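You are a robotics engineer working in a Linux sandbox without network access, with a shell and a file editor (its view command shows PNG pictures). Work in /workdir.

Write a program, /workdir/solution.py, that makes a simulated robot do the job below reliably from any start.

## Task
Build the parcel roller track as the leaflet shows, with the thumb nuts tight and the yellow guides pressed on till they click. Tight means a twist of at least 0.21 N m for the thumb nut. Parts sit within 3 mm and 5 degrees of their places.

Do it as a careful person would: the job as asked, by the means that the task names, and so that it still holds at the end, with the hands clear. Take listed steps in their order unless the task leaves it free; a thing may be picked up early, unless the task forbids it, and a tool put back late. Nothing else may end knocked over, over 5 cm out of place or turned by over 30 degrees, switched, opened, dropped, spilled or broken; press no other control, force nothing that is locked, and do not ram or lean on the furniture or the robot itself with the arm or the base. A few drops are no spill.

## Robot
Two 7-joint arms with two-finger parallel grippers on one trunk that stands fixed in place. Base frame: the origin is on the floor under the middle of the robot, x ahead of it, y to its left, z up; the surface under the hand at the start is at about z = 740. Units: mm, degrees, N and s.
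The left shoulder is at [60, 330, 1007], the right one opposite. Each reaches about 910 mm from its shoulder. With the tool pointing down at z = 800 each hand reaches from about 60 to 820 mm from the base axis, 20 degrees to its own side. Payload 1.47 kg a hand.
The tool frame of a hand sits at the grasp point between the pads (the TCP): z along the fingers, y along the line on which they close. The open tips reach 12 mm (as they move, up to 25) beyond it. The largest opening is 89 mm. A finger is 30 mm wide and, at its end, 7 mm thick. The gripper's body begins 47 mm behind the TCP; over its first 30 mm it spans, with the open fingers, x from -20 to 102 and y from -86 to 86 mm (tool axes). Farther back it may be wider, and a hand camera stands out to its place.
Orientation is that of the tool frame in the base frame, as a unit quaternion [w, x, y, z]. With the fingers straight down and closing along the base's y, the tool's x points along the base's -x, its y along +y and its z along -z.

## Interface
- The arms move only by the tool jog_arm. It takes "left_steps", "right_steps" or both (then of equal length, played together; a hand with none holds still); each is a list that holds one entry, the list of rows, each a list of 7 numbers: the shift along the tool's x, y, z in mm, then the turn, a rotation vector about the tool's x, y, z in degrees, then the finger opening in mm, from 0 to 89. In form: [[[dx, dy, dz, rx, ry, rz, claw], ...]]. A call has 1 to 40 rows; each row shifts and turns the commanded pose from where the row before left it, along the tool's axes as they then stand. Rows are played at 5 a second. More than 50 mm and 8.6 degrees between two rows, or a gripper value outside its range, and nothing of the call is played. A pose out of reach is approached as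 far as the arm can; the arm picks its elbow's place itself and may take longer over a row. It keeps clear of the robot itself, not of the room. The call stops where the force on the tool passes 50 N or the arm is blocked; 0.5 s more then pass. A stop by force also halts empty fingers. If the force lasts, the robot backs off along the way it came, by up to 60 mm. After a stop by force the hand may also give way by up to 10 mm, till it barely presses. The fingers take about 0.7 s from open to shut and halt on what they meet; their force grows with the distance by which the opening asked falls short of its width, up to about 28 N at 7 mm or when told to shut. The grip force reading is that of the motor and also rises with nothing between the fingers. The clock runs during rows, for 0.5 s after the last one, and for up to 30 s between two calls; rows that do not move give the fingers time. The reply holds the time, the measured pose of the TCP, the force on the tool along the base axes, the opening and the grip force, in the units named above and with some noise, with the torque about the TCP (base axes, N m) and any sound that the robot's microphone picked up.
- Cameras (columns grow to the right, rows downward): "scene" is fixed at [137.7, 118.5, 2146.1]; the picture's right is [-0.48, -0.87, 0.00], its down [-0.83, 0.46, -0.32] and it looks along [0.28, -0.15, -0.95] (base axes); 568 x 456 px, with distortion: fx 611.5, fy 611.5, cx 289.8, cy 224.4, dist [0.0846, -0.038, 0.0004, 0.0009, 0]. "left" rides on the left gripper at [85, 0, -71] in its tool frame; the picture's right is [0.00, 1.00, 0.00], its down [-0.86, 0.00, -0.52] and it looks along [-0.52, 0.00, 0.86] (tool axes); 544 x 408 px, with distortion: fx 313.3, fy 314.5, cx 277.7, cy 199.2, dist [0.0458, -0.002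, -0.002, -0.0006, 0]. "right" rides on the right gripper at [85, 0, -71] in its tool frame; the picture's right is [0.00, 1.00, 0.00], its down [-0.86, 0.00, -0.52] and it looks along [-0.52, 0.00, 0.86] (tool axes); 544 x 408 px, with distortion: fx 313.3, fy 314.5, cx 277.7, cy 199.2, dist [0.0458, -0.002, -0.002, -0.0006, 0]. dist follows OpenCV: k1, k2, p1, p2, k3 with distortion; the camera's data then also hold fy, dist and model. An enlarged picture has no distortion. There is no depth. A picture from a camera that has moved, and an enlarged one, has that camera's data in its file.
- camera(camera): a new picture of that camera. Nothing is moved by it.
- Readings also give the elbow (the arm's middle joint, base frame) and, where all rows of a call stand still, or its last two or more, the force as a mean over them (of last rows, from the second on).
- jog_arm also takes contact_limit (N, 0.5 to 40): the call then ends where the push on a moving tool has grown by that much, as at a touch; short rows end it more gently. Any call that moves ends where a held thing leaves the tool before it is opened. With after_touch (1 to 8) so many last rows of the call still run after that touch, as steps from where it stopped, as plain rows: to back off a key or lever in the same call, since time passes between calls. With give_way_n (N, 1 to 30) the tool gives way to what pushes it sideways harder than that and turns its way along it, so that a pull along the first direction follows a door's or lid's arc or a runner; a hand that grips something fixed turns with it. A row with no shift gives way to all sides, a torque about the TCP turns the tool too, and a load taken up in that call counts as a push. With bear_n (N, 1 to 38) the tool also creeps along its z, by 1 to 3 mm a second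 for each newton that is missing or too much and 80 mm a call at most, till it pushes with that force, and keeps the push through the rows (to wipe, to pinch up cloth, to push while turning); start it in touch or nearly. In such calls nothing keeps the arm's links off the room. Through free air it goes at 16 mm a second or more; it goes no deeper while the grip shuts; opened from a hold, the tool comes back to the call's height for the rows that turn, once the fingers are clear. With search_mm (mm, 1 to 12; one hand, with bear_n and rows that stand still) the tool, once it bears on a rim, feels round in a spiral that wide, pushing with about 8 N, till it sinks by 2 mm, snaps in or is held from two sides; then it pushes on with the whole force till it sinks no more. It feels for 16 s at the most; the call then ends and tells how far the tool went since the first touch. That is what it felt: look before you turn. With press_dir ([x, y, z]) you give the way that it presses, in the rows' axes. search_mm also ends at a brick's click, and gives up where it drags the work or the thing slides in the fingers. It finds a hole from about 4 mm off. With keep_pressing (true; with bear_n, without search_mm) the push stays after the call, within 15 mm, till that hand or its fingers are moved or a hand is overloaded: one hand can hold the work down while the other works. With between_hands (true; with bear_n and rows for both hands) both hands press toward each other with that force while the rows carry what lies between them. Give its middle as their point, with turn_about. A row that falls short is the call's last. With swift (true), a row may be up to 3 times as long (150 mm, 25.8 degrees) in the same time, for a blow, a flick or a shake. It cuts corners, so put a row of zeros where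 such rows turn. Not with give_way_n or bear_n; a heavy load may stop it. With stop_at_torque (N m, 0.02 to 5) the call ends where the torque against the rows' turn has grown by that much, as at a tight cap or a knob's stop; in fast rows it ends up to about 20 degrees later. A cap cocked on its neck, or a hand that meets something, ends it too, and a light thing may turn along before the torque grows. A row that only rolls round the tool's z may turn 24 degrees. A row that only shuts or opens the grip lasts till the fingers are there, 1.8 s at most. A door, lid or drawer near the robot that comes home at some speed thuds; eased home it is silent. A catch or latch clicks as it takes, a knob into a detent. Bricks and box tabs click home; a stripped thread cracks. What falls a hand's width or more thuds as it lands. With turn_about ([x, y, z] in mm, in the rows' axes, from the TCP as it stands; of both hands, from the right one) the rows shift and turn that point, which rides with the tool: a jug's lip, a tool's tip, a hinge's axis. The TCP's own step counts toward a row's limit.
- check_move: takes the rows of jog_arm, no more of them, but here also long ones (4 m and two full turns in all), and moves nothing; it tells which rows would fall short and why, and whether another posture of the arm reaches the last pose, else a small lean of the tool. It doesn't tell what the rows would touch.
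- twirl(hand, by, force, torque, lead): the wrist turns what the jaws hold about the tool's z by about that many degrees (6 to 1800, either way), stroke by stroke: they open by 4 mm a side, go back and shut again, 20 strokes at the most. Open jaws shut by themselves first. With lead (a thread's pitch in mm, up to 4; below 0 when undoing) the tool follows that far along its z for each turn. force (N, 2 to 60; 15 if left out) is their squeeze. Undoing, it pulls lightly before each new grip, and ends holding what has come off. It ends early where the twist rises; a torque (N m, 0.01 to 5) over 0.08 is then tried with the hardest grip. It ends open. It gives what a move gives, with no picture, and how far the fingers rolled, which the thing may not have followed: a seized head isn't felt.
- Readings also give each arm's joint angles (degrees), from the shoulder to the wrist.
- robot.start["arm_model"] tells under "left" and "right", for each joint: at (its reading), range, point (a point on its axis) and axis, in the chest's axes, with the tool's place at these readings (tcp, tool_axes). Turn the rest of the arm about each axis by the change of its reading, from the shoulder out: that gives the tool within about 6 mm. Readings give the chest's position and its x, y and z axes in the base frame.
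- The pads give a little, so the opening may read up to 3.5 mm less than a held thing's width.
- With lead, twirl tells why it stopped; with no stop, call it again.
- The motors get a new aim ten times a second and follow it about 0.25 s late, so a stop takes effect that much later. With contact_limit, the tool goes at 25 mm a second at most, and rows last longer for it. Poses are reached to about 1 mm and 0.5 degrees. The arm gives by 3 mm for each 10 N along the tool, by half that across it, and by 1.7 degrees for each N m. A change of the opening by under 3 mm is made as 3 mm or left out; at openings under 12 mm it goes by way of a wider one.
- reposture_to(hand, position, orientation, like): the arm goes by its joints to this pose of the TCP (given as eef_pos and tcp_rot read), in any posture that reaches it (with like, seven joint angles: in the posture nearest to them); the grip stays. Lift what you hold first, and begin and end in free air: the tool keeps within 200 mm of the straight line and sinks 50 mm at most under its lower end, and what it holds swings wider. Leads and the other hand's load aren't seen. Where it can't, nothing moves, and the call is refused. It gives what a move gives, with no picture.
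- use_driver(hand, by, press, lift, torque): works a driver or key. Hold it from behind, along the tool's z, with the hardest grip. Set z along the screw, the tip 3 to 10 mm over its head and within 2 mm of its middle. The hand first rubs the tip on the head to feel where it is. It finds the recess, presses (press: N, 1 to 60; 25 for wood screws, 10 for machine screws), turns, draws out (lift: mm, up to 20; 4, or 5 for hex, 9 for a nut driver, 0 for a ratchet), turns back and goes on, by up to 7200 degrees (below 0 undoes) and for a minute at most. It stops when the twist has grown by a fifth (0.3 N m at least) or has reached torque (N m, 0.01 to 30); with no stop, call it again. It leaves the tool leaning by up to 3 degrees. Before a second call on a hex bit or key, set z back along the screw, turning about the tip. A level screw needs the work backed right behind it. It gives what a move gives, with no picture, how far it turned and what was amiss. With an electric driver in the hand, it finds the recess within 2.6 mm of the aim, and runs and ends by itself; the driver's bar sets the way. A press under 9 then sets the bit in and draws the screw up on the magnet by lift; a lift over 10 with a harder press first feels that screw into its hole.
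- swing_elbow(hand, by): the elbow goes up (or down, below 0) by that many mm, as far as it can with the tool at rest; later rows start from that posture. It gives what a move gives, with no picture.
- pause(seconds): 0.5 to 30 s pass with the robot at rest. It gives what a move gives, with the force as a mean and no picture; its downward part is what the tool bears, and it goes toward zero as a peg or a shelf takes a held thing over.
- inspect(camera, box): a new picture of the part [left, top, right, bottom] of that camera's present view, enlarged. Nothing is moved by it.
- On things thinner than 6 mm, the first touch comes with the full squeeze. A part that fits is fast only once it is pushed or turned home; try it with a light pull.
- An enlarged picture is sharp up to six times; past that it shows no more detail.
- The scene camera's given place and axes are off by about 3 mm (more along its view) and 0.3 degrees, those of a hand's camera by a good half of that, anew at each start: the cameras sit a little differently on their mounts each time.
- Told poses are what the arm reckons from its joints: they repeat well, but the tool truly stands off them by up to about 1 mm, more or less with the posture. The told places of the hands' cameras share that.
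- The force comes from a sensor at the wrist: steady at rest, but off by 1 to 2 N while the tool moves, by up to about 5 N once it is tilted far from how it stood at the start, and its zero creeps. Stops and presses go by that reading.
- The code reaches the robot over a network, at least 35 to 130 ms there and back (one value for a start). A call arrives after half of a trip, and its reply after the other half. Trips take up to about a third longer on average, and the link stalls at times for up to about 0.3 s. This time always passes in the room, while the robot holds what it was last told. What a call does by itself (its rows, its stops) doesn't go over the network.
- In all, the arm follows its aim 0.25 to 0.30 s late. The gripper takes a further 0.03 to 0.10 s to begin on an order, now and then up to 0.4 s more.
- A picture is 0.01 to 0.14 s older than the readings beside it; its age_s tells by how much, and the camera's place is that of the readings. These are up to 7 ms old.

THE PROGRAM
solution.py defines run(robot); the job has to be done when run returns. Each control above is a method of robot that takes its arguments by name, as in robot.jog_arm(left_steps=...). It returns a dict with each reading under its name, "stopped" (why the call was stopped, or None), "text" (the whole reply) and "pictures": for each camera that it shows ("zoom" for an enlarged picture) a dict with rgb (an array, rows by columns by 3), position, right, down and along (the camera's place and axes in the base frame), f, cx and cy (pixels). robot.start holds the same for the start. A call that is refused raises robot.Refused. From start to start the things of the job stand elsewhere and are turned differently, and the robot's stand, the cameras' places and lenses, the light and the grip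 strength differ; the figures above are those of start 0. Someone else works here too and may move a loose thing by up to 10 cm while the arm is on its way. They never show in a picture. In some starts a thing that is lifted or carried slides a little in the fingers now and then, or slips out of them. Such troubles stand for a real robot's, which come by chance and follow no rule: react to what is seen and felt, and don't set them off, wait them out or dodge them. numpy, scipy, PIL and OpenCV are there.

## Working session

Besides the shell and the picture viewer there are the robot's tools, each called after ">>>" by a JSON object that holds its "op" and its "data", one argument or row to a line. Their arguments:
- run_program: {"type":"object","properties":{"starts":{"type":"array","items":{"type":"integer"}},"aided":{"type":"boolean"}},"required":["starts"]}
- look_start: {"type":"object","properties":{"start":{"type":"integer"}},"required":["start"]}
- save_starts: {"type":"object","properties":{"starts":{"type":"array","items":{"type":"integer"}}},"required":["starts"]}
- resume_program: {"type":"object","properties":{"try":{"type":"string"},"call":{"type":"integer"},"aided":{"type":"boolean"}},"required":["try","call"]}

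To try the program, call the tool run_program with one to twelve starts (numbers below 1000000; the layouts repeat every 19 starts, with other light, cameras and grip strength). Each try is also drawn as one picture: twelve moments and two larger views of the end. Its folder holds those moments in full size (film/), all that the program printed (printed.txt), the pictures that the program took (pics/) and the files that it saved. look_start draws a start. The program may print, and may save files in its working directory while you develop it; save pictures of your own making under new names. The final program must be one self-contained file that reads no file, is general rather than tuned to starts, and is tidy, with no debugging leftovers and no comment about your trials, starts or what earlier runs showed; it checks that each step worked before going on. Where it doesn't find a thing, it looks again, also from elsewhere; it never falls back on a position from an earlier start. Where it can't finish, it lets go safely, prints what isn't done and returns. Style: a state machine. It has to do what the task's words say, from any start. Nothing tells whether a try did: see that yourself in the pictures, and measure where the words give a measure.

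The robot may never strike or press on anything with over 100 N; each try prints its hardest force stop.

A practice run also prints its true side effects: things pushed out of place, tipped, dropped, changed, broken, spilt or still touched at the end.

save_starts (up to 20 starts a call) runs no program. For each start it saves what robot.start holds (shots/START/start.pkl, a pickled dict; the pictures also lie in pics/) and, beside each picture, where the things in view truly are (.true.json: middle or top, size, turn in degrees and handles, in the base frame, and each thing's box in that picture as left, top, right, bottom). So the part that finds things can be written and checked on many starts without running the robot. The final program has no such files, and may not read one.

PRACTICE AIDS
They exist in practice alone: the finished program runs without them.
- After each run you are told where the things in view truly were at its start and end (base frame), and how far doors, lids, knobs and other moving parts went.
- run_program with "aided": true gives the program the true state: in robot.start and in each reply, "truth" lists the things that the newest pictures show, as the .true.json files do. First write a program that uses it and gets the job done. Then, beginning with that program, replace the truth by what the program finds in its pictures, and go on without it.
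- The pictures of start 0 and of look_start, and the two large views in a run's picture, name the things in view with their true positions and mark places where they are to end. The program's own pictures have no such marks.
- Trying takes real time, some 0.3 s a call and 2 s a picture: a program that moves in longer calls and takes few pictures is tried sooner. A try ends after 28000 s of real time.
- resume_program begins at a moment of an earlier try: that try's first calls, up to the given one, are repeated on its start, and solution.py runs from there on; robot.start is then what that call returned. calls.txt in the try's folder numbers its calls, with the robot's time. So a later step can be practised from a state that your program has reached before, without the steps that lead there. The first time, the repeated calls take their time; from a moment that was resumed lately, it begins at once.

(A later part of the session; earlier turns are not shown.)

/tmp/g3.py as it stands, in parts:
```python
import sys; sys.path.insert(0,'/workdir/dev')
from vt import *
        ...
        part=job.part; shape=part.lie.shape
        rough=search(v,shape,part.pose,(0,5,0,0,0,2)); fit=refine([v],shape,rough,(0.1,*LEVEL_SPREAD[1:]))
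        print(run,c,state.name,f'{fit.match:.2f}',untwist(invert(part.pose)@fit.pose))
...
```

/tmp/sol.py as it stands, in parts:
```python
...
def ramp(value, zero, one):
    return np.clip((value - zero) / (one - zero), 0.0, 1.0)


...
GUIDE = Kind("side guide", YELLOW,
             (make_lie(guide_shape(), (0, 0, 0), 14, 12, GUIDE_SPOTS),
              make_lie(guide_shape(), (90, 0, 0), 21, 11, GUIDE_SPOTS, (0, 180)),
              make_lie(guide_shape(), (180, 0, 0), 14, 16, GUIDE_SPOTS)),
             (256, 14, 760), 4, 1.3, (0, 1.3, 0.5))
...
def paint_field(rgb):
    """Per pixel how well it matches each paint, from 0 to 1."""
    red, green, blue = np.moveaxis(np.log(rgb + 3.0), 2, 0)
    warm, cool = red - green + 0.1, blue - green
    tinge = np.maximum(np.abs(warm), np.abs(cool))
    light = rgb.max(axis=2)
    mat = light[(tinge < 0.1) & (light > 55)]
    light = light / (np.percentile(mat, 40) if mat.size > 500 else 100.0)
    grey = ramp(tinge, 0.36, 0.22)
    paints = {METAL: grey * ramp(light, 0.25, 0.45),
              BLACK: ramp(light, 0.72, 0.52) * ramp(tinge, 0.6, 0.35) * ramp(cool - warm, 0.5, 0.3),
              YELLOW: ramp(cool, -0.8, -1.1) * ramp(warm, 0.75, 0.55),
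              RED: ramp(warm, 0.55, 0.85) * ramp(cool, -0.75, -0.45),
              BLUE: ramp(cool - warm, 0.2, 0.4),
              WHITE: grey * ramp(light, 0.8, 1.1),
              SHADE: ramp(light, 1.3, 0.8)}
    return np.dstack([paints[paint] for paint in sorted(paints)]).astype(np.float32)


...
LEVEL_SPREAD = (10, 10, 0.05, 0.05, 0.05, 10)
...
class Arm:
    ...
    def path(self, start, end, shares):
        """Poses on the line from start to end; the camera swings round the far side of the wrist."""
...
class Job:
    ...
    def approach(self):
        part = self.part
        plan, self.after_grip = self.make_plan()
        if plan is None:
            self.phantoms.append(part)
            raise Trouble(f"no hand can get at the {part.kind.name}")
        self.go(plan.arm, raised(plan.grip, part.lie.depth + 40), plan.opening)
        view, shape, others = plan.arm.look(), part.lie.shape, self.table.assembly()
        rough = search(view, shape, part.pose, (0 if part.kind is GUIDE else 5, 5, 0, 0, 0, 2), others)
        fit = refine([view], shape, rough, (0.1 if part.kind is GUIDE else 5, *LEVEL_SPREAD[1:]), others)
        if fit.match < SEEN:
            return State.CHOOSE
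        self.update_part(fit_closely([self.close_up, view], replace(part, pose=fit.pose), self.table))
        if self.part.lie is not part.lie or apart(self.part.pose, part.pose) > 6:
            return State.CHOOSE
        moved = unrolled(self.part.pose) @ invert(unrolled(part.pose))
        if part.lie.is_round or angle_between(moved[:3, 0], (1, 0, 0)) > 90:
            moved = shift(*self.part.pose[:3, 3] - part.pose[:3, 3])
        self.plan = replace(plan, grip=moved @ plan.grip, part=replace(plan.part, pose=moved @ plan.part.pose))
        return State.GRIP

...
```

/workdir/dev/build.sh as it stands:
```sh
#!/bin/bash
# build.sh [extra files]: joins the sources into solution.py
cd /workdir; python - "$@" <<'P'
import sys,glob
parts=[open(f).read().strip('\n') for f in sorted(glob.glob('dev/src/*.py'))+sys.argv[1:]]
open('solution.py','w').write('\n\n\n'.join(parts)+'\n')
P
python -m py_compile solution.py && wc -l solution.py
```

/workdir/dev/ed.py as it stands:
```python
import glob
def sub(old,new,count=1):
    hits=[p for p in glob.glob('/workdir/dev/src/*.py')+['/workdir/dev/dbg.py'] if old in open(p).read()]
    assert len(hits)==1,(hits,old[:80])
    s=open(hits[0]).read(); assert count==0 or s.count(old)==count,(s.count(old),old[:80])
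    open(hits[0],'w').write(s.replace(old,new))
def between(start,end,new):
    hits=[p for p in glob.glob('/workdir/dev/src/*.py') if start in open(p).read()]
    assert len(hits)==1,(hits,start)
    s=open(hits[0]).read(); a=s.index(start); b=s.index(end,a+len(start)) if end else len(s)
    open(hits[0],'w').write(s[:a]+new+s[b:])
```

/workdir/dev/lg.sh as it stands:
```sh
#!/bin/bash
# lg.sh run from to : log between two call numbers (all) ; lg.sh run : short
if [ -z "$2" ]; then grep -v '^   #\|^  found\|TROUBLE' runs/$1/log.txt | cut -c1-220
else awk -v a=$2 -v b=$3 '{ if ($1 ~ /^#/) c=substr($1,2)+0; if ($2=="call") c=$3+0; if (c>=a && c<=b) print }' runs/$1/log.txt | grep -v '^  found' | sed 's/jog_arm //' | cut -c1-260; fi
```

```bash
cd /workdir; cat > /tmp/e5.py <<'P'
import sys; sys.path.insert(0,'/workdir/dev')
from ed import *
sub('YELLOW: ramp(cool, -0.8, -1.1) * ramp(warm, 0.75, 0.55),','YELLOW: ramp(cool + warm, -0.35, -0.6) * ramp(cool, -0.4, -0.6) * ramp(warm, 0.75, 0.55),')
sub('''(0 if part.kind is GUIDE else 5, 5, 0, 0, 0, 2), others)''','''(5, 5, 0, 0, 0, 2), others)''')
sub('''(0.1 if part.kind is GUIDE else 5, *LEVEL_SPREAD[1:]), others)''','''(3, *LEVEL_SPREAD[1:]), others)''')
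P
python /tmp/e5.py; sed -i 's/(0,5,0,0,0,2)/(5,5,0,0,0,2)/; s/(0.1,\*LEVEL/(3,*LEVEL/' /tmp/g3.py; python /tmp/g3.py 019_start11 019_start4 | awk 'NR<22'; echo '{"troubles": 8, "clock": 1700}' > dev/conf.json; bash dev/build.sh dev/dbg.py
```

```text
019_start11 253 LOOK 0.81 0 0 [ 707.97 -455.89  759.5     0.     -0.      9.52] [709.0, -456.0, 759.0] 0
019_start11 255 APPROACH 0.79 [-1.24 -0.33 -0.    0.    0.    0.06]
019_start11 260 PLACE True 0.79 [ 0.   -0.09 -0.16  0.    0.16 -0.02]
019_start11 265 CHECK 0.62 [0.6 0.7 0.3]
019_start11 277 LOOK 0.57 2 2 [ 704.19 -559.01  750.5    -0.     -0.     -8.91] [705.0, -560.0, 750.0] 180
019_start11 279 APPROACH 0.56 [ 3.75 -1.22  0.   -0.    0.   -0.11]
019_start11 285 TURN_OVER False 0.12 [0. 0. 0. 0. 0. 0.]
019_start11 293 SET_DOWN True 0.53 [ 1.43 -0.55 -6.93 -0.   -6.33 -0.11]
019_start11 299 LOOK 0.78 0 0 [634.97 254.09 759.5   -0.     0.   -90.32] [635.0, 253.0, 759.0] 0
019_start11 301 APPROACH 0.84 [-0.02 -0.48  0.   -0.    0.    0.06]
019_start11 306 PLACE True 0.78 [ 0.   -0.43  0.28  0.   -0.27 -0.13]
019_start11 311 CHECK 0.75 [0.9 1.4 0.6]
019_start11 329 CHECK 0.81 [0.6 0.6 0.6]
019_start11 347 CHECK 0.79 [0.5 0.7 0.6]
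019_start11 365 CHECK 0.78 [0.6 0.7 0.6]
019_start4 206 LOOK 0.81 0 0 [ 583.96 -426.06  759.5    -0.     -0.     -0.07] [585.0, -425.0, 759.0] 0
019_start4 208 APPROACH 0.83 [ 2.53  0.17 -0.   -0.   -0.    0.05]
019_start4 213 PLACE True 0.66 [ 0.    0.09 -0.46 -0.    0.46  0.02]
019_start4 218 CHECK 0.73 [0.3 1.1 0.3]
019_start4 229 LOOK 0.82 1 1 [ 566.17 -542.9   746.7     0.      0.      3.37] [566.0, -543.0, 747.0] 90
019_start4 231 APPROACH 0.82 [-0.56  0.21 -0.    0.   -0.    0.03]
2017 solution.py
```

>>> {"op": "run_program", "data": {
  "starts": [1,4,11,5],
  "aided": true
}}

```text
start 1: the program ran to its end; ended at 964 s after 394 calls; force stops 0; side effects: none; picture: runs/020_start1/film.png
truly, at the start (base frame, mm): notched rail middle [685.0, -205.0, 766.0], turned 0.0 degrees; notched rail middle [685.0, -265.0, 766.0], turned 0.0 degrees; steel roller middle [773.0, 270.0, 761.0], turned -90.0 degrees; steel roller middle [597.0, 270.0, 761.0], turned -90.0 degrees; steel roller middle [773.0, 328.0, 761.0], turned -90.0 degrees; steel roller middle [597.0, 328.0, 761.0], turned -90.0 degrees; steel roller middle [773.0, 386.0, 761.0], turned -90.0 degrees; steel roller middle [597.0, 386.0, 761.0], turned -90.0 degrees; steel roller middle [773.0, 444.0, 761.0], turned -90.0 degrees; end stop middle [570.0, -110.0, 780.0], turned -90.0 degrees; side guide middle [685.0, -325.0, 759.0], turned 0.0 degrees; side guide middle [782.0, -353.0, 759.0], turned 180.0 degrees; thumb nut middle [586.0, 34.0, 767.0], turned 4.0 degrees; thumb nut middle [496.0, -87.0, 758.0], turned -170.0 degrees; thumb nut middle [528.0, 48.0, 767.0], turned 173.0 degrees; thumb nut middle [510.0, -17.0, 767.0], turned -161.0 degrees
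truly, at the end (base frame, mm): notched rail middle [800.0, 30.0, 773.0], turned -90.0 degrees; notched rail middle [668.0, 31.0, 773.0], turned 90.0 degrees; steel roller middle [733.0, -84.0, 778.0], turned -90.0 degrees; steel roller middle [733.0, -46.0, 778.0], turned -90.0 degrees; steel roller middle [734.0, -8.0, 778.0], turned -90.0 degrees; steel roller middle [734.0, 30.0, 778.0], turned -90.0 degrees; steel roller middle [734.0, 68.0, 778.0], turned -90.0 degrees; steel roller middle [733.0, 106.0, 778.0], turned -90.0 degrees; steel roller middle [734.0, 144.0, 778.0], turned -90.0 degrees; end stop middle [734.0, -122.0, 787.0], turned -90.0 degrees; side guide middle [668.0, 31.0, 796.0], turned 90.0 degrees; side guide middle [800.0, 30.0, 796.0], turned -90.0 degrees; thumb nut middle [800.0, 182.0, 778.0], turned -35.0 degrees; thumb nut middle [668.0, -122.0, 778.0], turned 142.0 degrees; thumb nut middle [668.0, 182.0, 778.0], turned 135.0 degrees; thumb nut middle [800.0, -122.0, 778.0], turned 153.0 degrees
t=964 calls=394 pics=84 cpu=50 troubles=0 done=xxxxxxxxxxxxxxxx []

start 4: the program ran to its end; ended at 1089 s after 485 calls; force stops 0; side effects: none; picture: runs/020_start4/film.png
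truly, at the start (base frame, mm): notched rail middle [585.0, -305.0, 766.0], turned 0.0 degrees; notched rail middle [659.0, -372.0, 766.0], turned 2.0 degrees; steel roller middle [673.0, 170.0, 761.0], turned -90.0 degrees; steel roller middle [497.0, 170.0, 761.0], turned -90.0 degrees; steel roller middle [673.0, 228.0, 761.0], turned -90.0 degrees; steel roller middle [497.0, 228.0, 761.0], turned -90.0 degrees; steel roller middle [673.0, 286.0, 761.0], turned -90.0 degrees; steel roller middle [497.0, 286.0, 761.0], turned -90.0 degrees; steel roller middle [673.0, 344.0, 761.0], turned -90.0 degrees; end stop middle [470.0, -210.0, 780.0], turned -90.0 degrees; side guide middle [585.0, -425.0, 759.0], turned 0.0 degrees; side guide middle [566.0, -543.0, 747.0], turned 3.0 degrees; thumb nut middle [513.0, 119.0, 767.0], turned 65.0 degrees; thumb nut middle [407.0, 1.0, 767.0], turned 70.0 degrees; thumb nut middle [426.0, -71.0, 767.0], turned -87.0 degrees; thumb nut middle [503.0, -63.0, 767.0], turned -88.0 degrees
truly, at the end (base frame, mm): notched rail middle [567.0, -70.0, 773.0], turned 90.0 degrees; notched rail middle [699.0, -70.0, 773.0], turned 90.0 degrees; steel roller middle [633.0, -185.0, 778.0], turned -90.0 degrees; steel roller middle [634.0, -147.0, 778.0], turned -90.0 degrees; steel roller middle [633.0, -108.0, 778.0], turned -90.0 degrees; steel roller middle [634.0, -70.0, 778.0], turned -90.0 degrees; steel roller middle [633.0, -33.0, 778.0], turned -90.0 degrees; steel roller middle [634.0, 5.0, 778.0], turned -90.0 degrees; steel roller middle [634.0, 44.0, 778.0], turned 90.0 degrees; end stop middle [633.0, -222.0, 787.0], turned -90.0 degrees; side guide middle [699.0, -70.0, 796.0], turned 90.0 degrees; side guide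 middle [567.0, -70.0, 796.0], turned 90.0 degrees; thumb nut middle [700.0, 82.0, 778.0], turned 20.0 degrees; thumb nut middle [568.0, 82.0, 778.0], turned 49.0 degrees; thumb nut middle [567.0, -222.0, 778.0], turned -172.0 degrees; thumb nut middle [699.0, -222.0, 778.0], turned -130.0 degrees
Trouble in LOOK: the thumb nut is not where it seemed to be
Trouble in PLACE: the left arm stopped: stopped in row 6 (left hand): the held thing left the tool; the commanded pose is now the measured one
Trouble in TURN_OVER: the right arm stopped: stopped in row 7 (right hand): the held thing left the tool; the commanded pose is now the measured one
t=1089 calls=485 pics=127 cpu=73 troubles=3 done=xxxxxxxxxxxxxxxx []

start 11: the program ran to its end; ended at 1054 s after 443 calls; force stops 0; side effects: track guide1 is still touched; picture: runs/020_start11/film.png
truly, at the start (base frame, mm): notched rail middle [635.0, -305.0, 766.0], turned 0.0 degrees; notched rail middle [635.0, -365.0, 766.0], turned 0.0 degrees; steel roller middle [723.0, 170.0, 761.0], turned -90.0 degrees; steel roller middle [547.0, 170.0, 761.0], turned -90.0 degrees; steel roller middle [723.0, 228.0, 761.0], turned -90.0 degrees; steel roller middle [547.0, 228.0, 761.0], turned -90.0 degrees; steel roller middle [723.0, 286.0, 761.0], turned -90.0 degrees; steel roller middle [547.0, 286.0, 761.0], turned -90.0 degrees; steel roller middle [723.0, 344.0, 761.0], turned -90.0 degrees; end stop middle [520.0, -210.0, 780.0], turned -90.0 degrees; side guide middle [709.0, -456.0, 759.0], turned -170.0 degrees; side guide middle [705.0, -560.0, 750.0], turned 171.0 degrees; thumb nut middle [546.0, 341.0, 767.0], turned 36.0 degrees; thumb nut middle [520.0, 2.0, 767.0], turned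 90.0 degrees; thumb nut middle [494.0, 50.0, 767.0], turned -17.0 degrees; thumb nut middle [569.0, -252.0, 767.0], turned -100.0 degrees
truly, at the end (base frame, mm): notched rail middle [750.0, -70.0, 773.0], turned 90.0 degrees; notched rail middle [618.0, -69.0, 773.0], turned 90.0 degrees; steel roller middle [683.0, -184.0, 778.0], turned -90.0 degrees; steel roller middle [683.0, -146.0, 778.0], turned -90.0 degrees; steel roller middle [683.0, -108.0, 778.0], turned -90.0 degrees; steel roller middle [684.0, -70.0, 778.0], turned -90.0 degrees; steel roller middle [684.0, -32.0, 778.0], turned -90.0 degrees; steel roller middle [684.0, 6.0, 778.0], turned -90.0 degrees; steel roller middle [685.0, 44.0, 778.0], turned -90.0 degrees; end stop middle [520.0, -210.0, 780.0], turned -90.0 degrees; side guide middle [750.0, -70.0, 796.0], turned -90.0 degrees; side guide middle [591.0, -54.0, 817.0], turned 90.0 degrees; thumb nut middle [750.0, 82.0, 778.0], turned -36.0 degrees; thumb nut middle [617.0, -222.0, 778.0], turned 48.0 degrees; thumb nut middle [618.0, 82.0, 778.0], turned -42.0 degrees; thumb nut middle [749.0, -222.0, 778.0], turned -127.0 degrees
Trouble in PLACE: the left arm fell short
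Trouble in PLACE: the left arm fell short
Trouble in PLACE: the left arm fell short
Trouble in PLACE: the left arm fell short
Trouble in PLACE: the left arm fell short
Trouble in PLACE: the left arm fell short
Trouble in PLACE: the left arm fell short
Trouble in PLACE: the left arm fell short
t=1054 calls=443 pics=97 cpu=61 troubles=8 done=xxxxxxxxxxxxxx.. []

start 5: the program ran to its end; ended at 1021 s after 425 calls; force stops 0; side effects: none; picture: runs/020_start5/film.png
truly, at the start (base frame, mm): notched rail middle [535.0, -255.0, 766.0], turned 0.0 degrees; notched rail middle [535.0, -315.0, 766.0], turned 0.0 degrees; steel roller middle [623.0, 220.0, 761.0], turned -90.0 degrees; steel roller middle [447.0, 220.0, 761.0], turned -90.0 degrees; steel roller middle [623.0, 278.0, 761.0], turned -90.0 degrees; steel roller middle [447.0, 278.0, 761.0], turned -90.0 degrees; steel roller middle [623.0, 336.0, 761.0], turned -90.0 degrees; steel roller middle [447.0, 336.0, 761.0], turned -90.0 degrees; steel roller middle [623.0, 394.0, 761.0], turned -90.0 degrees; end stop middle [420.0, -160.0, 780.0], turned -90.0 degrees; side guide middle [535.0, -375.0, 759.0], turned 0.0 degrees; side guide middle [622.0, -476.0, 758.0], turned -15.0 degrees; thumb nut middle [416.0, 163.0, 767.0], turned 153.0 degrees; thumb nut middle [404.0, 99.0, 767.0], turned 61.0 degrees; thumb nut middle [360.0, -168.0, 767.0], turned 136.0 degrees; thumb nut middle [397.0, -7.0, 767.0], turned 143.0 degrees
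truly, at the end (base frame, mm): notched rail middle [650.0, -20.0, 773.0], turned 90.0 degrees; notched rail middle [519.0, -19.0, 773.0], turned 90.0 degrees; steel roller middle [585.0, -134.0, 778.0], turned -90.0 degrees; steel roller middle [585.0, -96.0, 778.0], turned -90.0 degrees; steel roller middle [584.0, -58.0, 778.0], turned -90.0 degrees; steel roller middle [584.0, -20.0, 778.0], turned -90.0 degrees; steel roller middle [584.0, 18.0, 778.0], turned -90.0 degrees; steel roller middle [584.0, 56.0, 778.0], turned -90.0 degrees; steel roller middle [584.0, 95.0, 778.0], turned -90.0 degrees; end stop middle [420.0, -160.0, 780.0], turned -90.0 degrees; side guide middle [535.0, -375.0, 759.0], turned 0.0 degrees; side guide middle [650.0, -12.0, 795.0], turned 90.0 degrees; thumb nut middle [650.0, 132.0, 778.0], turned 91.0 degrees; thumb nut middle [518.0, 132.0, 778.0], turned 19.0 degrees; thumb nut middle [518.0, -172.0, 778.0], turned 109.0 degrees; thumb nut middle [650.0, -172.0, 778.0], turned 81.0 degrees
The side guide does not sit in its place; it is taken again.
Trouble in APPROACH: no hand can get at the side guide
Trouble in APPROACH: no hand can get at the side guide
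Trouble in APPROACH: no hand can get at the side guide
Trouble in APPROACH: no hand can get at the side guide
Trouble in APPROACH: no hand can get at the side guide
Trouble in APPROACH: no hand can get at the side guide
Trouble in APPROACH: no hand can get at the side guide
Trouble in APPROACH: no hand can get at the side guide
t=1021 calls=425 pics=158 cpu=169 troubles=8 done=xxxxxxxxxxxxx... []
```

```bash
cd /workdir; python dev/sum.py 020_start1 020_start4 020_start11 020_start5 | cut -c1-260
```

```text
020_start1
 FIND#0 T.70 SURV#14
  1 rail  #14 t14 c.65 l(-105,-30) c.65 H.65(-.3,-5.4,3.2) T.77 T.73 L.64[ 0.8 -0.2 0.1]
  2 rail  #29 t56 c.64 r(-3,-10) c.63 H.68(-.6,-.1,.4) T.80 H.68(-.1,.4,-.4) T.79 H.71(-.2,.0,-.1) T.80 H.69(.3,.1,.2) T.80 H.70(-.3,-.1,.1) T.80 T.73 L.58[ 1.2 -0.2 0.1] REVI#60
  3 b nut #62 t108 c.40 r(-7,-20) c.54 H.60(.5,.5,-.0) T.76 T.65 L.78[0.1 7.2 0. ] TIGH#76
  4 b nut #95 t236 c.79 r(0,0) c.65 H.68(-.2,.3,-.0) T.75 T.64 L.79[0.5 7.4 0. ] TIGH#109
  5 b nut #130 t370 c.72 l(-7,-20) c.73 H.59(1.0,.8,-.1) T.65 T.62 L.78[0.3 7.2 0.1] TIGH#145
  6 b nut #164 t501 c.75 l(-0,0) c.75 H.55(.3,.1,-.1) T.66 T.60 L.77[0.3 7.4 0.2] TIGH#178 REVI#199
  7 oller #201 t644 c.48 l(-37,-20) c.50 H.59(-.0,.0,-.0) T.78 T.76 L.58[0.2 0.1 0.2]
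  8 oller #215 t668 c.51 l(-37,-20) c.54 H.64(.3,-.1,-.2) T.73 T.73 L.60[ 0.1 -0.1 0.2]
  9 oller #229 t692 c.46 l(-33,-10) c.45 H.71(-.0,.2,-.4) T.70 T.70 L.59[0.5 0. 0.1]
 10 oller #243 t715 c.46 l(-3,-10) c.48 H.56(.7,.5,.0) T.66 T.68 L.57[ 0.2 -0.1 0.1]
 11 oller #257 t739 c.50 l(-3,-10) c.48 H.58(.3,.4,.1) T.65 T.65 L.58[ 0.8 -0.1 0.2]
 12 oller #271 t762 c.49 l(-30,0) c.52 H.63(.5,.5,-.2) T.69 T.64 L.61[ 0.2 -0.1 0.2]
 13 oller #285 t786 c.50 l(-3,-10) c.50 H.60(.3,.1,-.1) T.64 T.63 L.61[ 0. -0.1 0.1] REVI#299
 14 guide #301 t812 c.56 r(-85,-30) c.69 H.57(-.4,-.0,.0) T.41 T.59 L.72[0.5 1.1 0.1] PRES#316 heard: snap
 15 guide #327 t859 c.68 r(-3,-10) c.65 H.80(-.0,-.0,.2) T.37 T.50 L.79[0.4 1.1 0.1] PRES#341 heard: snap REVI#350
 16  stop #352 t900 c.47 r(-3,-10) c.53 H.52(-.4,.1,-.1) T.59 T.47 L.52[0.4 0.7 0.5] PRES#379 REVI#391
020_start4
 FIND#0 T.70 SURV#14
  1 rail  #14 t12 c.57 r(-0,0) c.57 H.74(-.4,-1.0,.2) T.70 H.68(-.2,-.0,.0) T.70 H.73(.3,-.2,-.0) T.68 H.74(-.1,-.1,-.1) T.68 H.71(-.1,.0,.7) T.68 H.72(.1,-.1,-.1) T.70 T.58 L.59[ 0.1 -0.2 0.1]
  2 rail  #48 t68 c.64 r(-0,0) c.67 H.74(.2,-.5,.2) T.75 T.72 L.61[ 0.3 -0.3 0. ] REVI#62
  3 b nut #64 t100 c.74 r(0,0) c.73 H.67(-.2,-.9,.2) T.73 T.71 L.77[0.1 7.2 0. ] TIGH#78
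  4 b nut #99 t236 !!LOOK: the thumb nut is not where it seemed to be RECO#101 SURV#103
  4 b nut #115 t252 c.35 r(19,-45) c.37 SET_#122 H.37(.0,.0,.0)
  4 b nut #128 t282 c.74 r(-0,0) c.72 H.61(-.1,-.2,.3) T.74 T.74 L.85[0.3 7.7 0.1] TIGH#142
  5 b nut #162 t412 c.63 l(0,0) c.63 H.69(-.1,-.2,.1) T.68 T.58 L.81[0.1 7.1 0. ] TIGH#177
  6 b nut #197 t543 c.72 l(-0,0) c.73 H.70(.1,.5,.6) T.64 T.59 L.78[0.3 7.2 0. ] TIGH#211 REVI#231
  7 oller #233 t676 c.49 l(-37,-20) c.50 H.59(.3,-.7,.2) T.71 T.74 L.58[0.4 0.1 0.2]
  8 oller #247 t700 c.48 r(0,0) c.49 H.67(.3,-.3,-.2) T.66 T.74 L.60[ 0.4 -0.2 0.2]
  9 oller #262 t730 c.48 l(-3,-10) c.46 H.52(-.1,-.6,.7) T.66 T.71 L.56[ 0.5 -0. 0.2]
 10 oller #277 t757 c.49 l(-15,0) c.50 H.53(.2,-.2,-.3) T.64 T.67 L.55[ 0.6 -0.1 0.1]
 11 oller #291 t781 c.51 l(0,0) c.53 H.57(-.0,.1,-.2) T.64 T.64 L.58[ 0.3 -0. 0.2]
 12 oller #305 t804 c.50 l(-0,0) c.52 H.57(-.1,-.0,-.2) T.60 T.63 L.60[ 0.8 -0.2 0.4]
 13 oller #319 t827 c.47 l(-0,0) c.51 !!PLACE: the left arm stopped: stopped in row 6 (lef RECO#327 SURV#329
 13 oller #341 t846 c.34 l(0,0) c.35 H.61(-.4,3.0,2.3) T.60 T.62 L.62[ 0.1 -0.1 0.2] REVI#355
 14 guide #357 t875 c.61 r(0,0) c.51 H.71(.0,-.4,.3) T.53 T.67 L.73[0.2 0.9 0.2] PRES#372 heard: snap
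 15 guide #381 t918 c.69 r(-75,0) c.68 TURN#388 !!TURN_OVER: the right arm stopped: stopped in row 7 RECO#390 SURV#392
 15 guide #404 t944 c.64 r(-75,0) c.37 TURN#411 H.55(1.2,-5.7,1.8) SET_#420 H.71(5.2,-.5,2.1)
 15 guide #426 t991 c.66 l(0,0) c.68 H.61(-.0,.0,-.1) T.33 T.61 L.72[0.2 1.2 0.2] PRES#440 heard: snap REVI#449
 16  stop #451 t1031 c.59 r(0,0) c.64 H.61(-.4,-.7,-.1) T.63 T.51 L.53[0.1 0.6 0.3] PRES#473 REVI#482
020_start11
 FIND#0 T.68 SURV#14
  1 rail  #14 t13 c.57 r(-3,-10) c.60 H.71(-.2,-.1,.0) T.69 T.58 L.53[ 0.1 -0.5 0.2]
  2 rail  #28 t49 c.57 r(0,0) c.62 H.61(-.4,-.4,.2) T.73 T.62 L.70[ 0.6 -0. 0. ] REVI#42
  3 b nut #44 t80 c.66 r(-3,-10) c.63 H.60(.8,-.1,.6) T.69 T.65 L.74[0.4 6.8 0.1] TIGH#58
  4 b nut #80 t219 c.66 r(0,0) c.65 H.69(.3,-.2,.6) T.72 T.63 L.80[0.1 7.1 0.1] TIGH#94
  5 b nut #116 t354 c.66 l(-3,-10) c.64 H.72(-.2,.7,.0) T.69 T.62 L.78[0.1 7.2 0. ] TIGH#131
  6 b nut #152 t488 c.74 l(0,0) c.75 H.68(.6,.5,-.2) T.66 T.67 L.76[0.2 7.5 0.1] TIGH#166 REVI#186
  7 oller #188 t624 c.52 l(-40,-30) c.55 H.64(-.9,.9,.7) T.72 T.72 L.67[ 0.4 -0.4 0.3]
  8 oller #202 t647 c.44 r(-15,0) c.43 H.54(.8,.8,-.2) T.67 T.67 L.54[ 0.2 -0.1 0. ]
  9 oller #217 t677 c.52 l(-37,-20) c.52 H.63(.1,1.2,.0) T.69 T.71 L.66[ 0.7 -0. 0.2]
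 10 oller #232 t705 c.54 l(-33,-10) c.51 H.64(-.0,.9,-.0) T.72 T.68 L.62[ 0.4 -0.1 0.1]
 11 oller #246 t728 c.49 l(-3,-10) c.47 H.56(.1,1.1,-.1) T.66 T.65 L.63[ 0.7 -0.1 0. ]
 12 oller #260 t750 c.53 l(-15,0) c.50 H.47(-.0,.7,-.1) T.61 T.65 L.61[ 0.6 -0.3 0.1]
 13 oller #274 t774 c.50 l(-0,0) c.49 H.63(-.1,1.3,-.1) T.62 T.64 L.64[ 0.5 -0.1 0.2] REVI#288
 14 guide #290 t798 c.74 r(-7,-20) c.75 H.75(-.0,-3.9,-1.3) T.49 T.60 L.60[0.6 0.8 0.2] PRES#305 heard: snap
 15 guide #315 t843 c.51 r(-75,0) c.16 TURN#322 H.47(-1.6,-2.0,1.5) SET_#331 H.75(-5.1,-3.1,3.0)
 15 guide #337 t889 c.47 l(0,0) c.33 !!PLACE: the left arm fell short SET_#345 H.75(.0,-.4,.0)
 15 guide #351 t910 c.80 l(0,0) c.46 !!PLACE: the left arm fell short SET_#359 H.75(.0,-.4,.2)
 15 guide #365 t931 c.46 l(-0,0) c.33 !!PLACE: the left arm fell short SET_#373 H.74(.0,-5.1,-2.1)
 15 guide #379 t953 c.48 l(-0,0) c.33 !!PLACE: the left arm fell short SET_#387 H.62(.0,-5.3,-3.9)
 15 guide #393 t974 c.45 l(-0,0) c.33 !!PLACE: the left arm fell short SET_#401 H.83(.0,-.7,.3)
 15 guide #407 t996 c.47 l(0,0) c.48 !!PLACE: the left arm fell short SET_#415 H.66(-.0,-5.2,-2.1)
 15 guide #421 t1018 c.47 l(0,0) c.46 !!PLACE: the left arm fell short SET_#429 H.57(.0,-5.9,.4)
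 15 guide #435 t1040 c.46 l(0,0) c.34 !!PLACE: the left arm fell short
020_start5
 FIND#0 T.68 SURV#14
  1 rail  #14 t13 c.59 r(-0,0) c.55 H.70(2.0,.6,.1) T.69 T.69 L.58[ 0.7 -0.2 0.3]
  2 rail  #28 t51 c.61 r(-0,0) c.56 H.64(2.1,.5,-.1) T.71 T.60 L.70[0.6 0.1 0. ] REVI#42
  3 b nut #44 t83 c.75 r(-0,0) c.75 H.64(-.3,.3,-.2) T.71 T.66 L.82[0. 7.1 0. ] TIGH#58
  4 b nut #78 t215 c.72 r(-0,0) c.70 H.69(.8,.7,.5) T.72 T.65 L.82[0.1 7.5 0. ] TIGH#92
  5 b nut #112 t343 c.69 l(0,0) c.69 H.68(-.0,.2,.4) T.68 T.61 L.74[0.5 7. 0.1] TIGH#127
  6 b nut #147 t475 c.73 l(-0,0) c.72 H.64(-.1,.2,.1) T.64 T.61 L.81[0.3 7.5 0. ] TIGH#161 REVI#181
  7 oller #183 t609 c.45 l(-15,0) c.48 H.61(-.2,.0,-.1) T.70 T.72 L.57[ 0.6 -0.4 0.1]
  8 oller #197 t633 c.49 l(0,0) c.51 H.64(.1,.2,-.3) T.62 T.70 L.57[ 0.7 -0.3 0.1]
  9 oller #211 t657 c.49 l(-0,0) c.50 H.61(.5,.3,-.3) T.62 T.66 L.59[ 0.1 -0.2 0.1]
 10 oller #225 t681 c.47 l(-0,0) c.49 H.56(.2,.3,-.2) T.62 T.64 L.57[ 0.2 -0.2 0. ]
 11 oller #239 t705 c.48 l(0,0) c.48 H.53(.3,.2,-.2) T.59 T.63 L.54[ 0.4 -0.2 0.3]
 12 oller #253 t729 c.51 l(0,0) c.52 H.54(.1,.5,-.3) T.56 T.60 L.59[ 0.5 -0. 0.3]
 13 oller #267 t752 c.45 l(0,0) c.48 H.60(.5,.2,-.2) T.58 T.59 L.60[0.8 0.1 0.4] REVI#281
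 14 guide #283 t777 c.71 r(-0,0) c.37 H.74(-.0,-2.1,1.7) T.49 T.58 L.40[2.2 2.4 2.7] !!The side guide does not sit in its place; it is ta SURV#298
 14 guide #311 t815 c.54 !!APPROACH: no hand can get at the side guide RECO#313 SURV#315
 14 guide #327 t844 c.51 !!APPROACH: no hand can get at the side guide RECO#329 SURV#331
 14 guide #343 t868 c.55 !!APPROACH: no hand can get at the side guide RECO#345 SURV#347
 14 guide #359 t893 c.43 !!APPROACH: no hand can get at the side guide RECO#361 SURV#363
 14 guide #375 t922 c.54 !!APPROACH: no hand can get at the side guide RECO#377 SURV#379
 14 guide #391 t951 c.58 !!APPROACH: no hand can get at the side guide RECO#393 SURV#395
 14 guide #407 t980 c.46 !!APPROACH: no hand can get at the side guide RECO#409 SURV#411
 14 guide #423 t1007 c.55 !!APPROACH: no hand can get at the side guide
```

View /workdir/runs/020_start1/film.png

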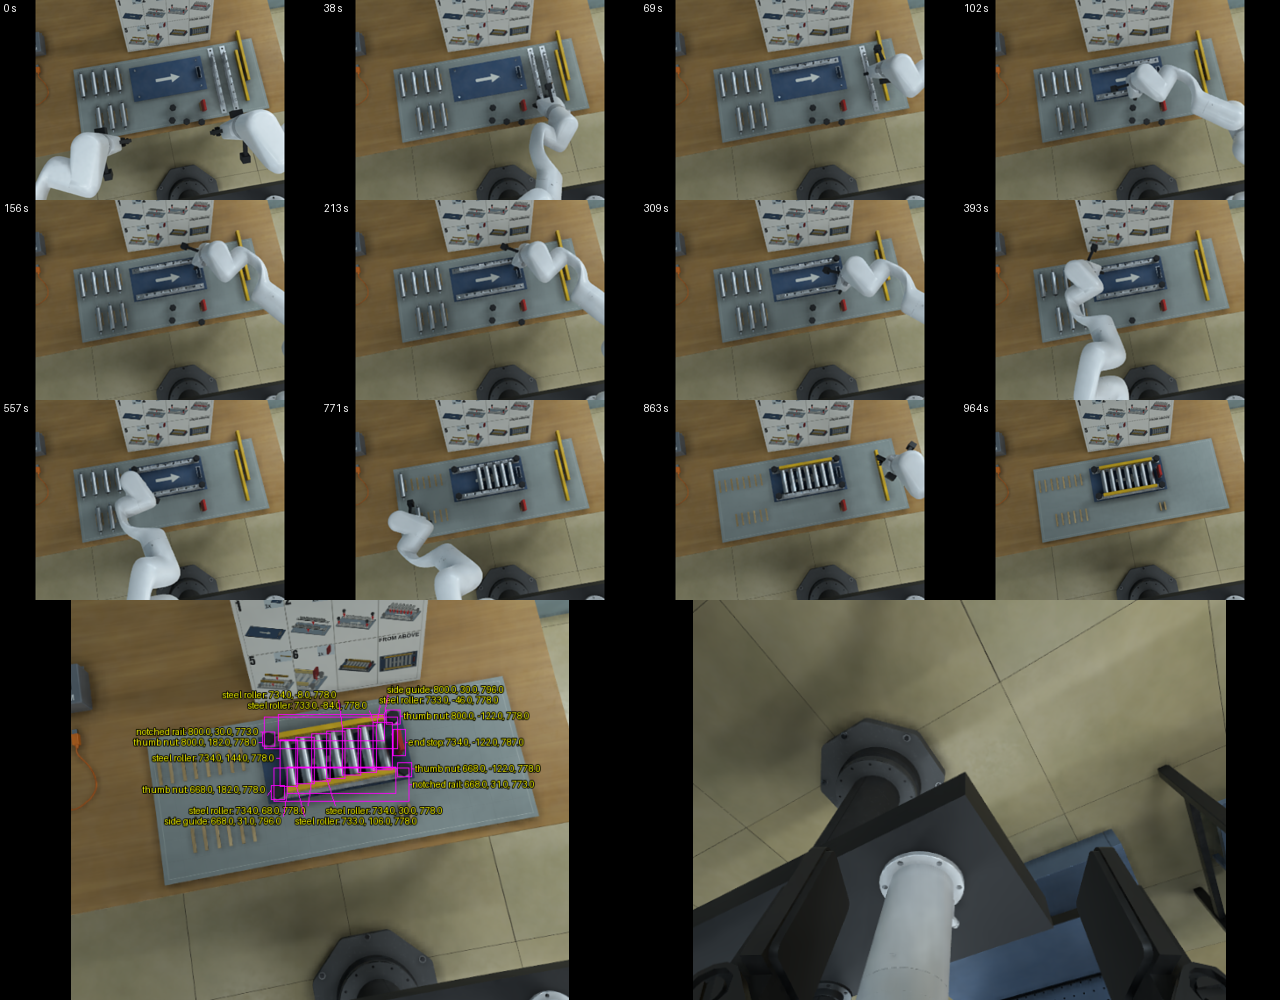

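```bash
cd /workdir; bash dev/lg.sh 020_start11 315 346 | cut -c1-250; bash dev/lg.sh 020_start5 283 313 | cut -c1-250
```

```text
   #315 t=843.3 r n=3  p=[753.2, -69.1, 858.1] F=[0.1, 0.2, -0.6] T=[-0.01, -0.01, -0.03] w=0.0  
CHOOSE call 315 t=843 cpu=43 slot 14 side guide
LOOK call 315 t=843 cpu=43 slot 15 side guide
  plan PLACE right cost 1.2 open 34 tool-in-part [0.0, 0.0, 23.0, 180.0, 0.0, 0.0] grip [701.7, -559.3, 773.5, 180.0, -0.0, -9.2] goal [617.6, -68.6, 796.6, 0.0, -0.0, 89.7] slack 35,97
   #316 t=847.3 r n=16  p=[689.5, -545.3, 906.3] F=[0.6, -0.3, -0.5] T=[0.03, 0.04, -0.02] w=88.7  
   #317 camera right
  closely side guide lie 2 match 0.51/94 [704.6, -558.7, 750.5, -0.0, -0.0, -8.8] from [704.6, -558.7, 750.5, -0.0, -0.0, -8.8]
APPROACH call 317 t=847 cpu=44 slot 15 side guide
  plan TURN_OVER right cost -0.2 open 27 tool-in-part [-75.0, 0.0, 19.0, 180.0, 0.0, 0.0] grip [630.5, -547.2, 769.5, 180.0, -0.0, -8.8] goal [450.0, 0.0, 950.0, 90.0, 0.0, 0.0] slack 106,388
   #318 t=850.6 r n=9  p=[630.8, -546.5, 826.2] F=[0.4, 0.0, -0.1] T=[0.04, 0.04, -0.01] w=26.5  
   #319 camera right
  closely side guide lie 2 match 0.16/145 [708.3, -560.0, 750.5, 0.0, 0.0, -8.5] from [705.6, -560.2, 750.5, -0.0, 0.0, -9.0]
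GRIP call 319 t=851 cpu=44 slot 15 side guide
   #320 t=852.1 r n=3  p=[634.4, -548.5, 790.7] F=[0.1, 0.1, 0.3] T=[0.0, 0.01, -0.01] w=26.5  
   #321 t=853.9 r n=6 {'contact_limit': 4.0} p=[634.6, -548.9, 769.8] F=[0.0, -0.1, 0.3] T=[0.02, 0.0, 0.0] w=26.5  
   #322 t=855.3 r n=2  p=[634.6, -549.0, 769.8] F=[0.1, 0.0, 0.0] T=[0.01, 0.04, -0.01] w=13.7  
TURN_OVER call 322 t=855 cpu=44 slot 15 side guide
   #323 t=856.9 r n=5  p=[634.4, -548.8, 839.6] F=[-0.1, 0.1, -0.5] T=[0.0, 0.01, 0.0] w=13.7  
   #324 t=862.1 r n=23  p=[375.4, -18.7, 948.3] F=[-1.3, 2.0, -0.2] T=[0.0, 0.11, -0.25] w=13.7  
   #325 camera right
  held [0.33, 0.47] change [-1.6, -0.5, -2.0, 0.0, 1.5, 0.0] pose [448.3, 2.9, 947.9, 89.9, -0.1, 1.7]
   #326 t=865.8 l n=15  p=[519.6, 96.9, 947.6] F=[-0.5, 0.5, -0.3] T=[-0.06, 0.06, -0.02] w=88.4  
   #327 t=867.2 l n=4  p=[521.3, 57.4, 947.6] F=[-0.5, 0.6, -0.1] T=[-0.03, 0.06, -0.02] w=44.8  
   #328 t=870.0 l n=11 {'contact_limit': 4.0} p=[522.0, 28.0, 947.6] F=[-0.5, 0.6, -0.2] T=[-0.05, 0.06, -0.02] w=44.8  
   #329 t=871.5 l n=2  p=[522.3, 28.2, 948.1] F=[-0.4, 1.0, -0.1] T=[-0.17, 0.13, -0.25] w=13.7  
   #330 t=872.9 r n=2  p=[375.7, -18.9, 948.2] F=[-1.3, 2.4, 0.5] T=[-0.01, 0.08, -0.25] w=50.0  
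   #331 t=877.3 r n=19  p=[257.9, -519.8, 1000.2] F=[-0.1, -0.1, -0.1] T=[0.02, -0.01, 0.0] w=50.0  
SET_DOWN call 331 t=877 cpu=44 slot 15 side guide
   #332 t=882.8 l n=23  p=[493.9, -73.0, 807.5] F=[-0.5, -0.1, -0.2] T=[-0.03, -0.08, 0.0] w=13.7  
   #333 camera left
  held [0.41, 0.75] change [-5.1, -0.6, -3.1, -0.0, 3.0, -0.0] pose [493.9, 6.8, 781.2, 0.3, 3.0, -90.3]
   #334 t=883.9 l n=2  p=[495.0, -76.8, 797.8] F=[-0.4, 0.0, -0.2] T=[-0.04, -0.05, -0.01] w=13.7  
   #335 t=886.3 l n=10 {'contact_limit': 3.0} p=[495.0, -76.8, 785.2] F=[-0.6, 0.6, 1.7] T=[0.49, -0.04, 0.05] w=13.7 stopped in row 9 (left hand): the force on the tool changed by as much as was asked; the commanded pose now lies on the row's line, 
   #336 t=887.5 l n=2  p=[494.9, -76.7, 785.1] F=[-0.5, 0.0, -0.1] T=[0.01, -0.07, 0.0] w=19.6  
   #337 t=888.9 l n=4  p=[494.8, -77.4, 830.0] F=[-0.5, 0.1, -0.3] T=[-0.02, -0.07, -0.01] w=19.6  
CHOOSE call 337 t=889 cpu=44 slot 15 side guide
LOOK call 337 t=889 cpu=44 slot 15 side guide
  plan PLACE left cost 1.3 open 34 tool-in-part [-0.0, 0.0, 23.0, 180.0, 0.0, 0.0] grip [494.5, 1.2, 782.5, -180.0, 0.0, -90.1] goal [617.6, -68.6, 796.6, -0.0, 0.0, -90.3] slack 171,28
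   #338 t=891.5 l n=9  p=[507.3, 14.0, 916.3] F=[-0.5, 0.1, -0.3] T=[-0.03, -0.05, 0.0] w=88.7  
   #339 camera left
  closely side guide lie 0 match 0.47/51 [494.3, -0.6, 759.5, -0.0, 0.0, -90.5] from [494.7, 0.2, 757.0, -0.0, 0.6, -90.4]
APPROACH call 339 t=892 cpu=45 slot 15 side guide
  plan PLACE left cost 1.3 open 34 tool-in-part [0.0, 0.0, 23.0, 180.0, 0.0, 0.0] grip [494.3, -0.6, 782.5, -180.0, 0.0, -90.5] goal [617.6, -68.6, 796.6, -0.0, 0.0, -90.3] slack 170,28
   #340 t=894.9 l n=9  p=[494.5, -0.3, 834.2] F=[-0.6, -0.1, 0.0] T=[0.01, -0.09, 0.0] w=34.4  
   #341 camera left
  closely side guide lie 0 match 0.33/95 [494.2, 1.6, 759.5, -0.0, 0.0, -90.4] from [494.2, -2.3, 759.5, -0.0, 0.0, -90.3]
GRIP call 341 t=895 cpu=46 slot 15 side guide
   #342 t=896.3 l n=3  p=[494.1, 2.2, 799.2] F=[-0.5, -0.1, -0.1] T=[0.01, -0.09, -0.01] w=34.4  
   #343 t=897.9 l n=5 {'contact_limit': 4.0} p=[494.3, 2.1, 782.1] F=[-0.4, 0.0, 0.0] T=[-0.01, -0.07, 0.0] w=34.4  
   #344 t=899.3 l n=2  p=[494.3, 2.1, 782.4] F=[-0.6, 0.4, 0.3] T=[-0.01, -0.05, -0.01] w=13.7  
PLACE call 344 t=899 cpu=46 slot 15 side guide
   #345 t=902.5 l n=15  p=[589.1, -51.0, 839.5] F=[-0.3, -0.2, -0.8] T=[0.02, -0.05, 0.0] w=13.7  
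PRINT Trouble in PLACE: the left arm fell short
!! TROUBLE in PLACE
SET_DOWN call 345 t=902 cpu=46 slot 15 side guide
   #346 t=904.6 l n=7  p=[494.4, 0.8, 807.1] F=[-0.4, -0.1, -0.7] T=[0.02, -0.05, -0.01] w=13.7  
   #283 camera left
  track match 0.61/403 change [-0.12, -0.04, 0.35, 0.0, -0.0, 0.0] bed [584.2, -18.5, 756.4, 0.0, 0.0, -90.1]
  laid rail match 0.61/175 off-home [0.8, 0.1, 0.7, 0.0, 0.1, 0.2] misfit [0.8 0.7 0.2]
  laid rail match 0.66/136 off-home [0.1, 0.7, 0.0, 0.0, 0.1, 0.0] misfit [0.7 0.  0.1]
  laid thumb nut match 0.61/35 off-home [-0.2, -0.0, -0.0, 0.0, -0.1, 16.2] misfit [ 0.2 -0.   0.1]
  laid thumb nut match 0.74/23 off-home [-0.3, 0.2, -0.3, -0.0, -0.0, -9.0] misfit [ 0.3 -0.3  0. ]
  laid thumb nut match 0.57/35 off-home [0.2, 0.2, -0.1, -0.0, 0.0, -17.8] misfit [ 0.3 -0.1  0. ]
  laid thumb nut match 0.68/23 off-home [0.3, -0.1, -0.1, 0.0, 0.1, 13.2] misfit [ 0.3 -0.1  0.1]
  laid roller match 0.62/59 off-home [0.9, -0.8, -0.4, 0.0, -0.1, -0.2] misfit [ 0.3 -0.4  0.4]
  laid roller match 0.62/60 off-home [1.1, -0.8, -0.3, 0.0, -0.2, -0.5] misfit [ 0.6 -0.3  0.7]
  laid roller match 0.57/60 off-home [-0.1, -0.5, -0.3, 0.0, -0.2, -0.5] misfit [ 0.6 -0.3  0.6]
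  laid roller match 0.61/58 off-home [-0.3, -1.0, -0.3, 0.0, -0.1, -0.0] misfit [ 0.9 -0.3  0.2]
  laid roller match 0.60/62 off-home [0.0, -0.0, -0.1, -0.0, -0.1, -0.3] misfit [ 0.6 -0.1  0.4]
  laid roller match 0.65/58 off-home [-0.2, -0.5, -0.1, 0.0, 0.1, -0.1] misfit [ 0.4 -0.1  0.2]
  laid roller match 0.63/57 off-home [-0.5, 0.3, 0.1, -0.0, 0.0, -0.2] misfit [1.  0.1 0.3]
CHOOSE call 283 t=777 cpu=42 slot 13 roller
LOOK call 283 t=777 cpu=42 slot 14 side guide
  plan PLACE right cost 1.6 open 34 tool-in-part [-0.0, -0.0, 23.0, 180.0, 0.0, 0.0] grip [621.9, -464.4, 782.5, 180.0, -0.0, -14.3] goal [650.3, -19.3, 797.2, -0.0, -0.0, 90.1] slack 138,46
   #284 t=782.5 l n=17  p=[259.6, 520.5, 1000.5] F=[-0.1, 0.0, 0.1] T=[0.02, -0.02, 0.0] w=88.4  
   #285 t=785.4 r n=11  p=[613.3, -448.1, 916.9] F=[0.5, 0.1, -0.1] T=[-0.02, 0.04, -0.01] w=88.7  
   #286 camera right
  closely side guide lie 0 match 0.71/47 [618.5, -477.4, 759.5, -0.0, 0.0, -14.8] from [618.5, -477.4, 759.5, -0.0, 0.0, -14.8]
APPROACH call 286 t=785 cpu=43 slot 14 side guide
  plan PLACE right cost 1.1 open 34 tool-in-part [-0.0, 0.0, 23.0, 180.0, 0.0, 0.0] grip [618.5, -477.4, 782.5, 180.0, 0.0, -14.8] goal [650.3, -19.3, 797.2, -0.0, -0.0, 90.1] slack 138,46
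   #287 t=788.7 r n=9  p=[619.0, -476.8, 836.0] F=[0.8, 0.4, 0.1] T=[-0.08, 0.12, -0.01] w=33.7  
   #288 camera right
  closely side guide lie 0 match 0.37/92 [614.0, -475.8, 759.5, 0.0, -0.0, -14.6] from [614.8, -476.0, 759.5, -0.0, 0.0, -14.6]
GRIP call 288 t=789 cpu=44 slot 14 side guide
   #289 t=790.2 r n=3  p=[614.2, -475.1, 800.7] F=[1.1, 0.2, 0.1] T=[-0.04, 0.15, -0.01] w=33.7  
   #290 t=791.8 r n=5 {'contact_limit': 4.0} p=[614.6, -475.2, 783.5] F=[0.7, 0.3, 0.2] T=[-0.05, 0.08, 0.01] w=33.7  
   #291 t=793.0 r n=2  p=[614.9, -475.0, 784.1] F=[0.6, 1.1, 1.6] T=[-0.04, 0.07, 0.0] w=14.4  
PLACE call 291 t=793 cpu=44 slot 14 side guide
   #292 t=799.4 r n=25  p=[649.6, -18.0, 836.8] F=[0.6, 0.4, -0.7] T=[-0.08, 0.08, 0.0] w=14.0  
   #293 camera right
  held [0.63, 0.74] change [-0.0, -0.3, -2.1, 0.0, 1.7, 0.0] pose [650.0, -18.7, 810.1, -0.1, 1.7, 90.0]
  track match 0.49/122 change [-0.97, -0.4, 0.06, -0.0, -0.0, 0.16] bed [583.8, -17.5, 756.4, -0.0, 0.0, -89.9]
   #294 t=800.7 r n=2  p=[649.7, -17.8, 833.1] F=[0.8, 0.5, -0.6] T=[-0.09, 0.12, 0.0] w=14.0  
   #295 t=802.7 r n=6 {'contact_limit': 3.0} p=[649.9, -19.0, 824.1] F=[1.1, -0.4, -0.6] T=[-0.05, 0.05, 0.0] w=14.0 stopped in row 6 (right hand): the force on the tool changed by as much as was asked; the commanded pose now lies on the row's line, 
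   #296 t=803.9 r n=2  p=[649.0, -18.1, 825.1] F=[0.8, 0.5, -0.4] T=[-0.08, 0.11, -0.01] w=19.6  
CHECK call 296 t=804 cpu=45 slot 14 side guide
   #297 t=807.5 r n=14  p=[620.5, -33.5, 875.1] F=[0.6, 0.3, -0.1] T=[-0.07, 0.11, 0.0] w=88.4  
   #298 camera right
  track match 0.58/203 change [0.73, -0.01, 0.56, -0.0, 0.0, -0.04] bed [583.8, -18.2, 757.0, -0.0, 0.0, -90.0]
  laid side guide match 0.40/49 off-home [-1.3, 1.1, 2.4, -0.0, 2.7, -0.3] misfit [2.2 2.4 2.7]
PRINT The side guide does not sit in its place; it is taken again.
SURVEY call 298 t=808 cpu=45 slot 14 side guide
   #299 t=811.9 r n=17  p=[259.9, -519.9, 1000.4] F=[1.0, 0.3, -0.2] T=[-0.05, 0.13, -0.01] w=88.4  
   #300 t=813.0 reposture_to r n=0  p=[260.0, -519.7, 1000.3] F=[0.9, 0.5, 0.0] T=[-0.08, 0.13, -0.01] w=88.4  
   #301 t=815.2 reposture_to l n=0  p=[260.1, 520.1, 999.7] F=[-0.1, 0.0, 0.2] T=[0.01, -0.04, 0.0] w=88.4  
   #302 camera scene
CHOOSE call 311 t=815 cpu=48 slot 14 side guide
LOOK call 311 t=815 cpu=48 slot 14 side guide
  plan SET_DOWN NONE
   #312 t=829.5 r n=17  p=[632.0, -9.3, 888.6] F=[0.5, 0.2, 0.0] T=[-0.04, 0.08, 0.0] w=88.4  
   #313 camera right
  closely side guide lie 0 match 0.54/15 [642.3, 6.5, 772.2, -0.0, 0.1, -89.7] from [642.1, 6.5, 771.5, -0.0, 0.0, -89.7]
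APPROACH call 313 t=830 cpu=55 slot 14 side guide
  plan SET_DOWN NONE
PRINT Trouble in APPROACH: no hand can get at the side guide
!! TROUBLE in APPROACH
RECOVER call 313 t=830 cpu=62 slot 14 side guide
```

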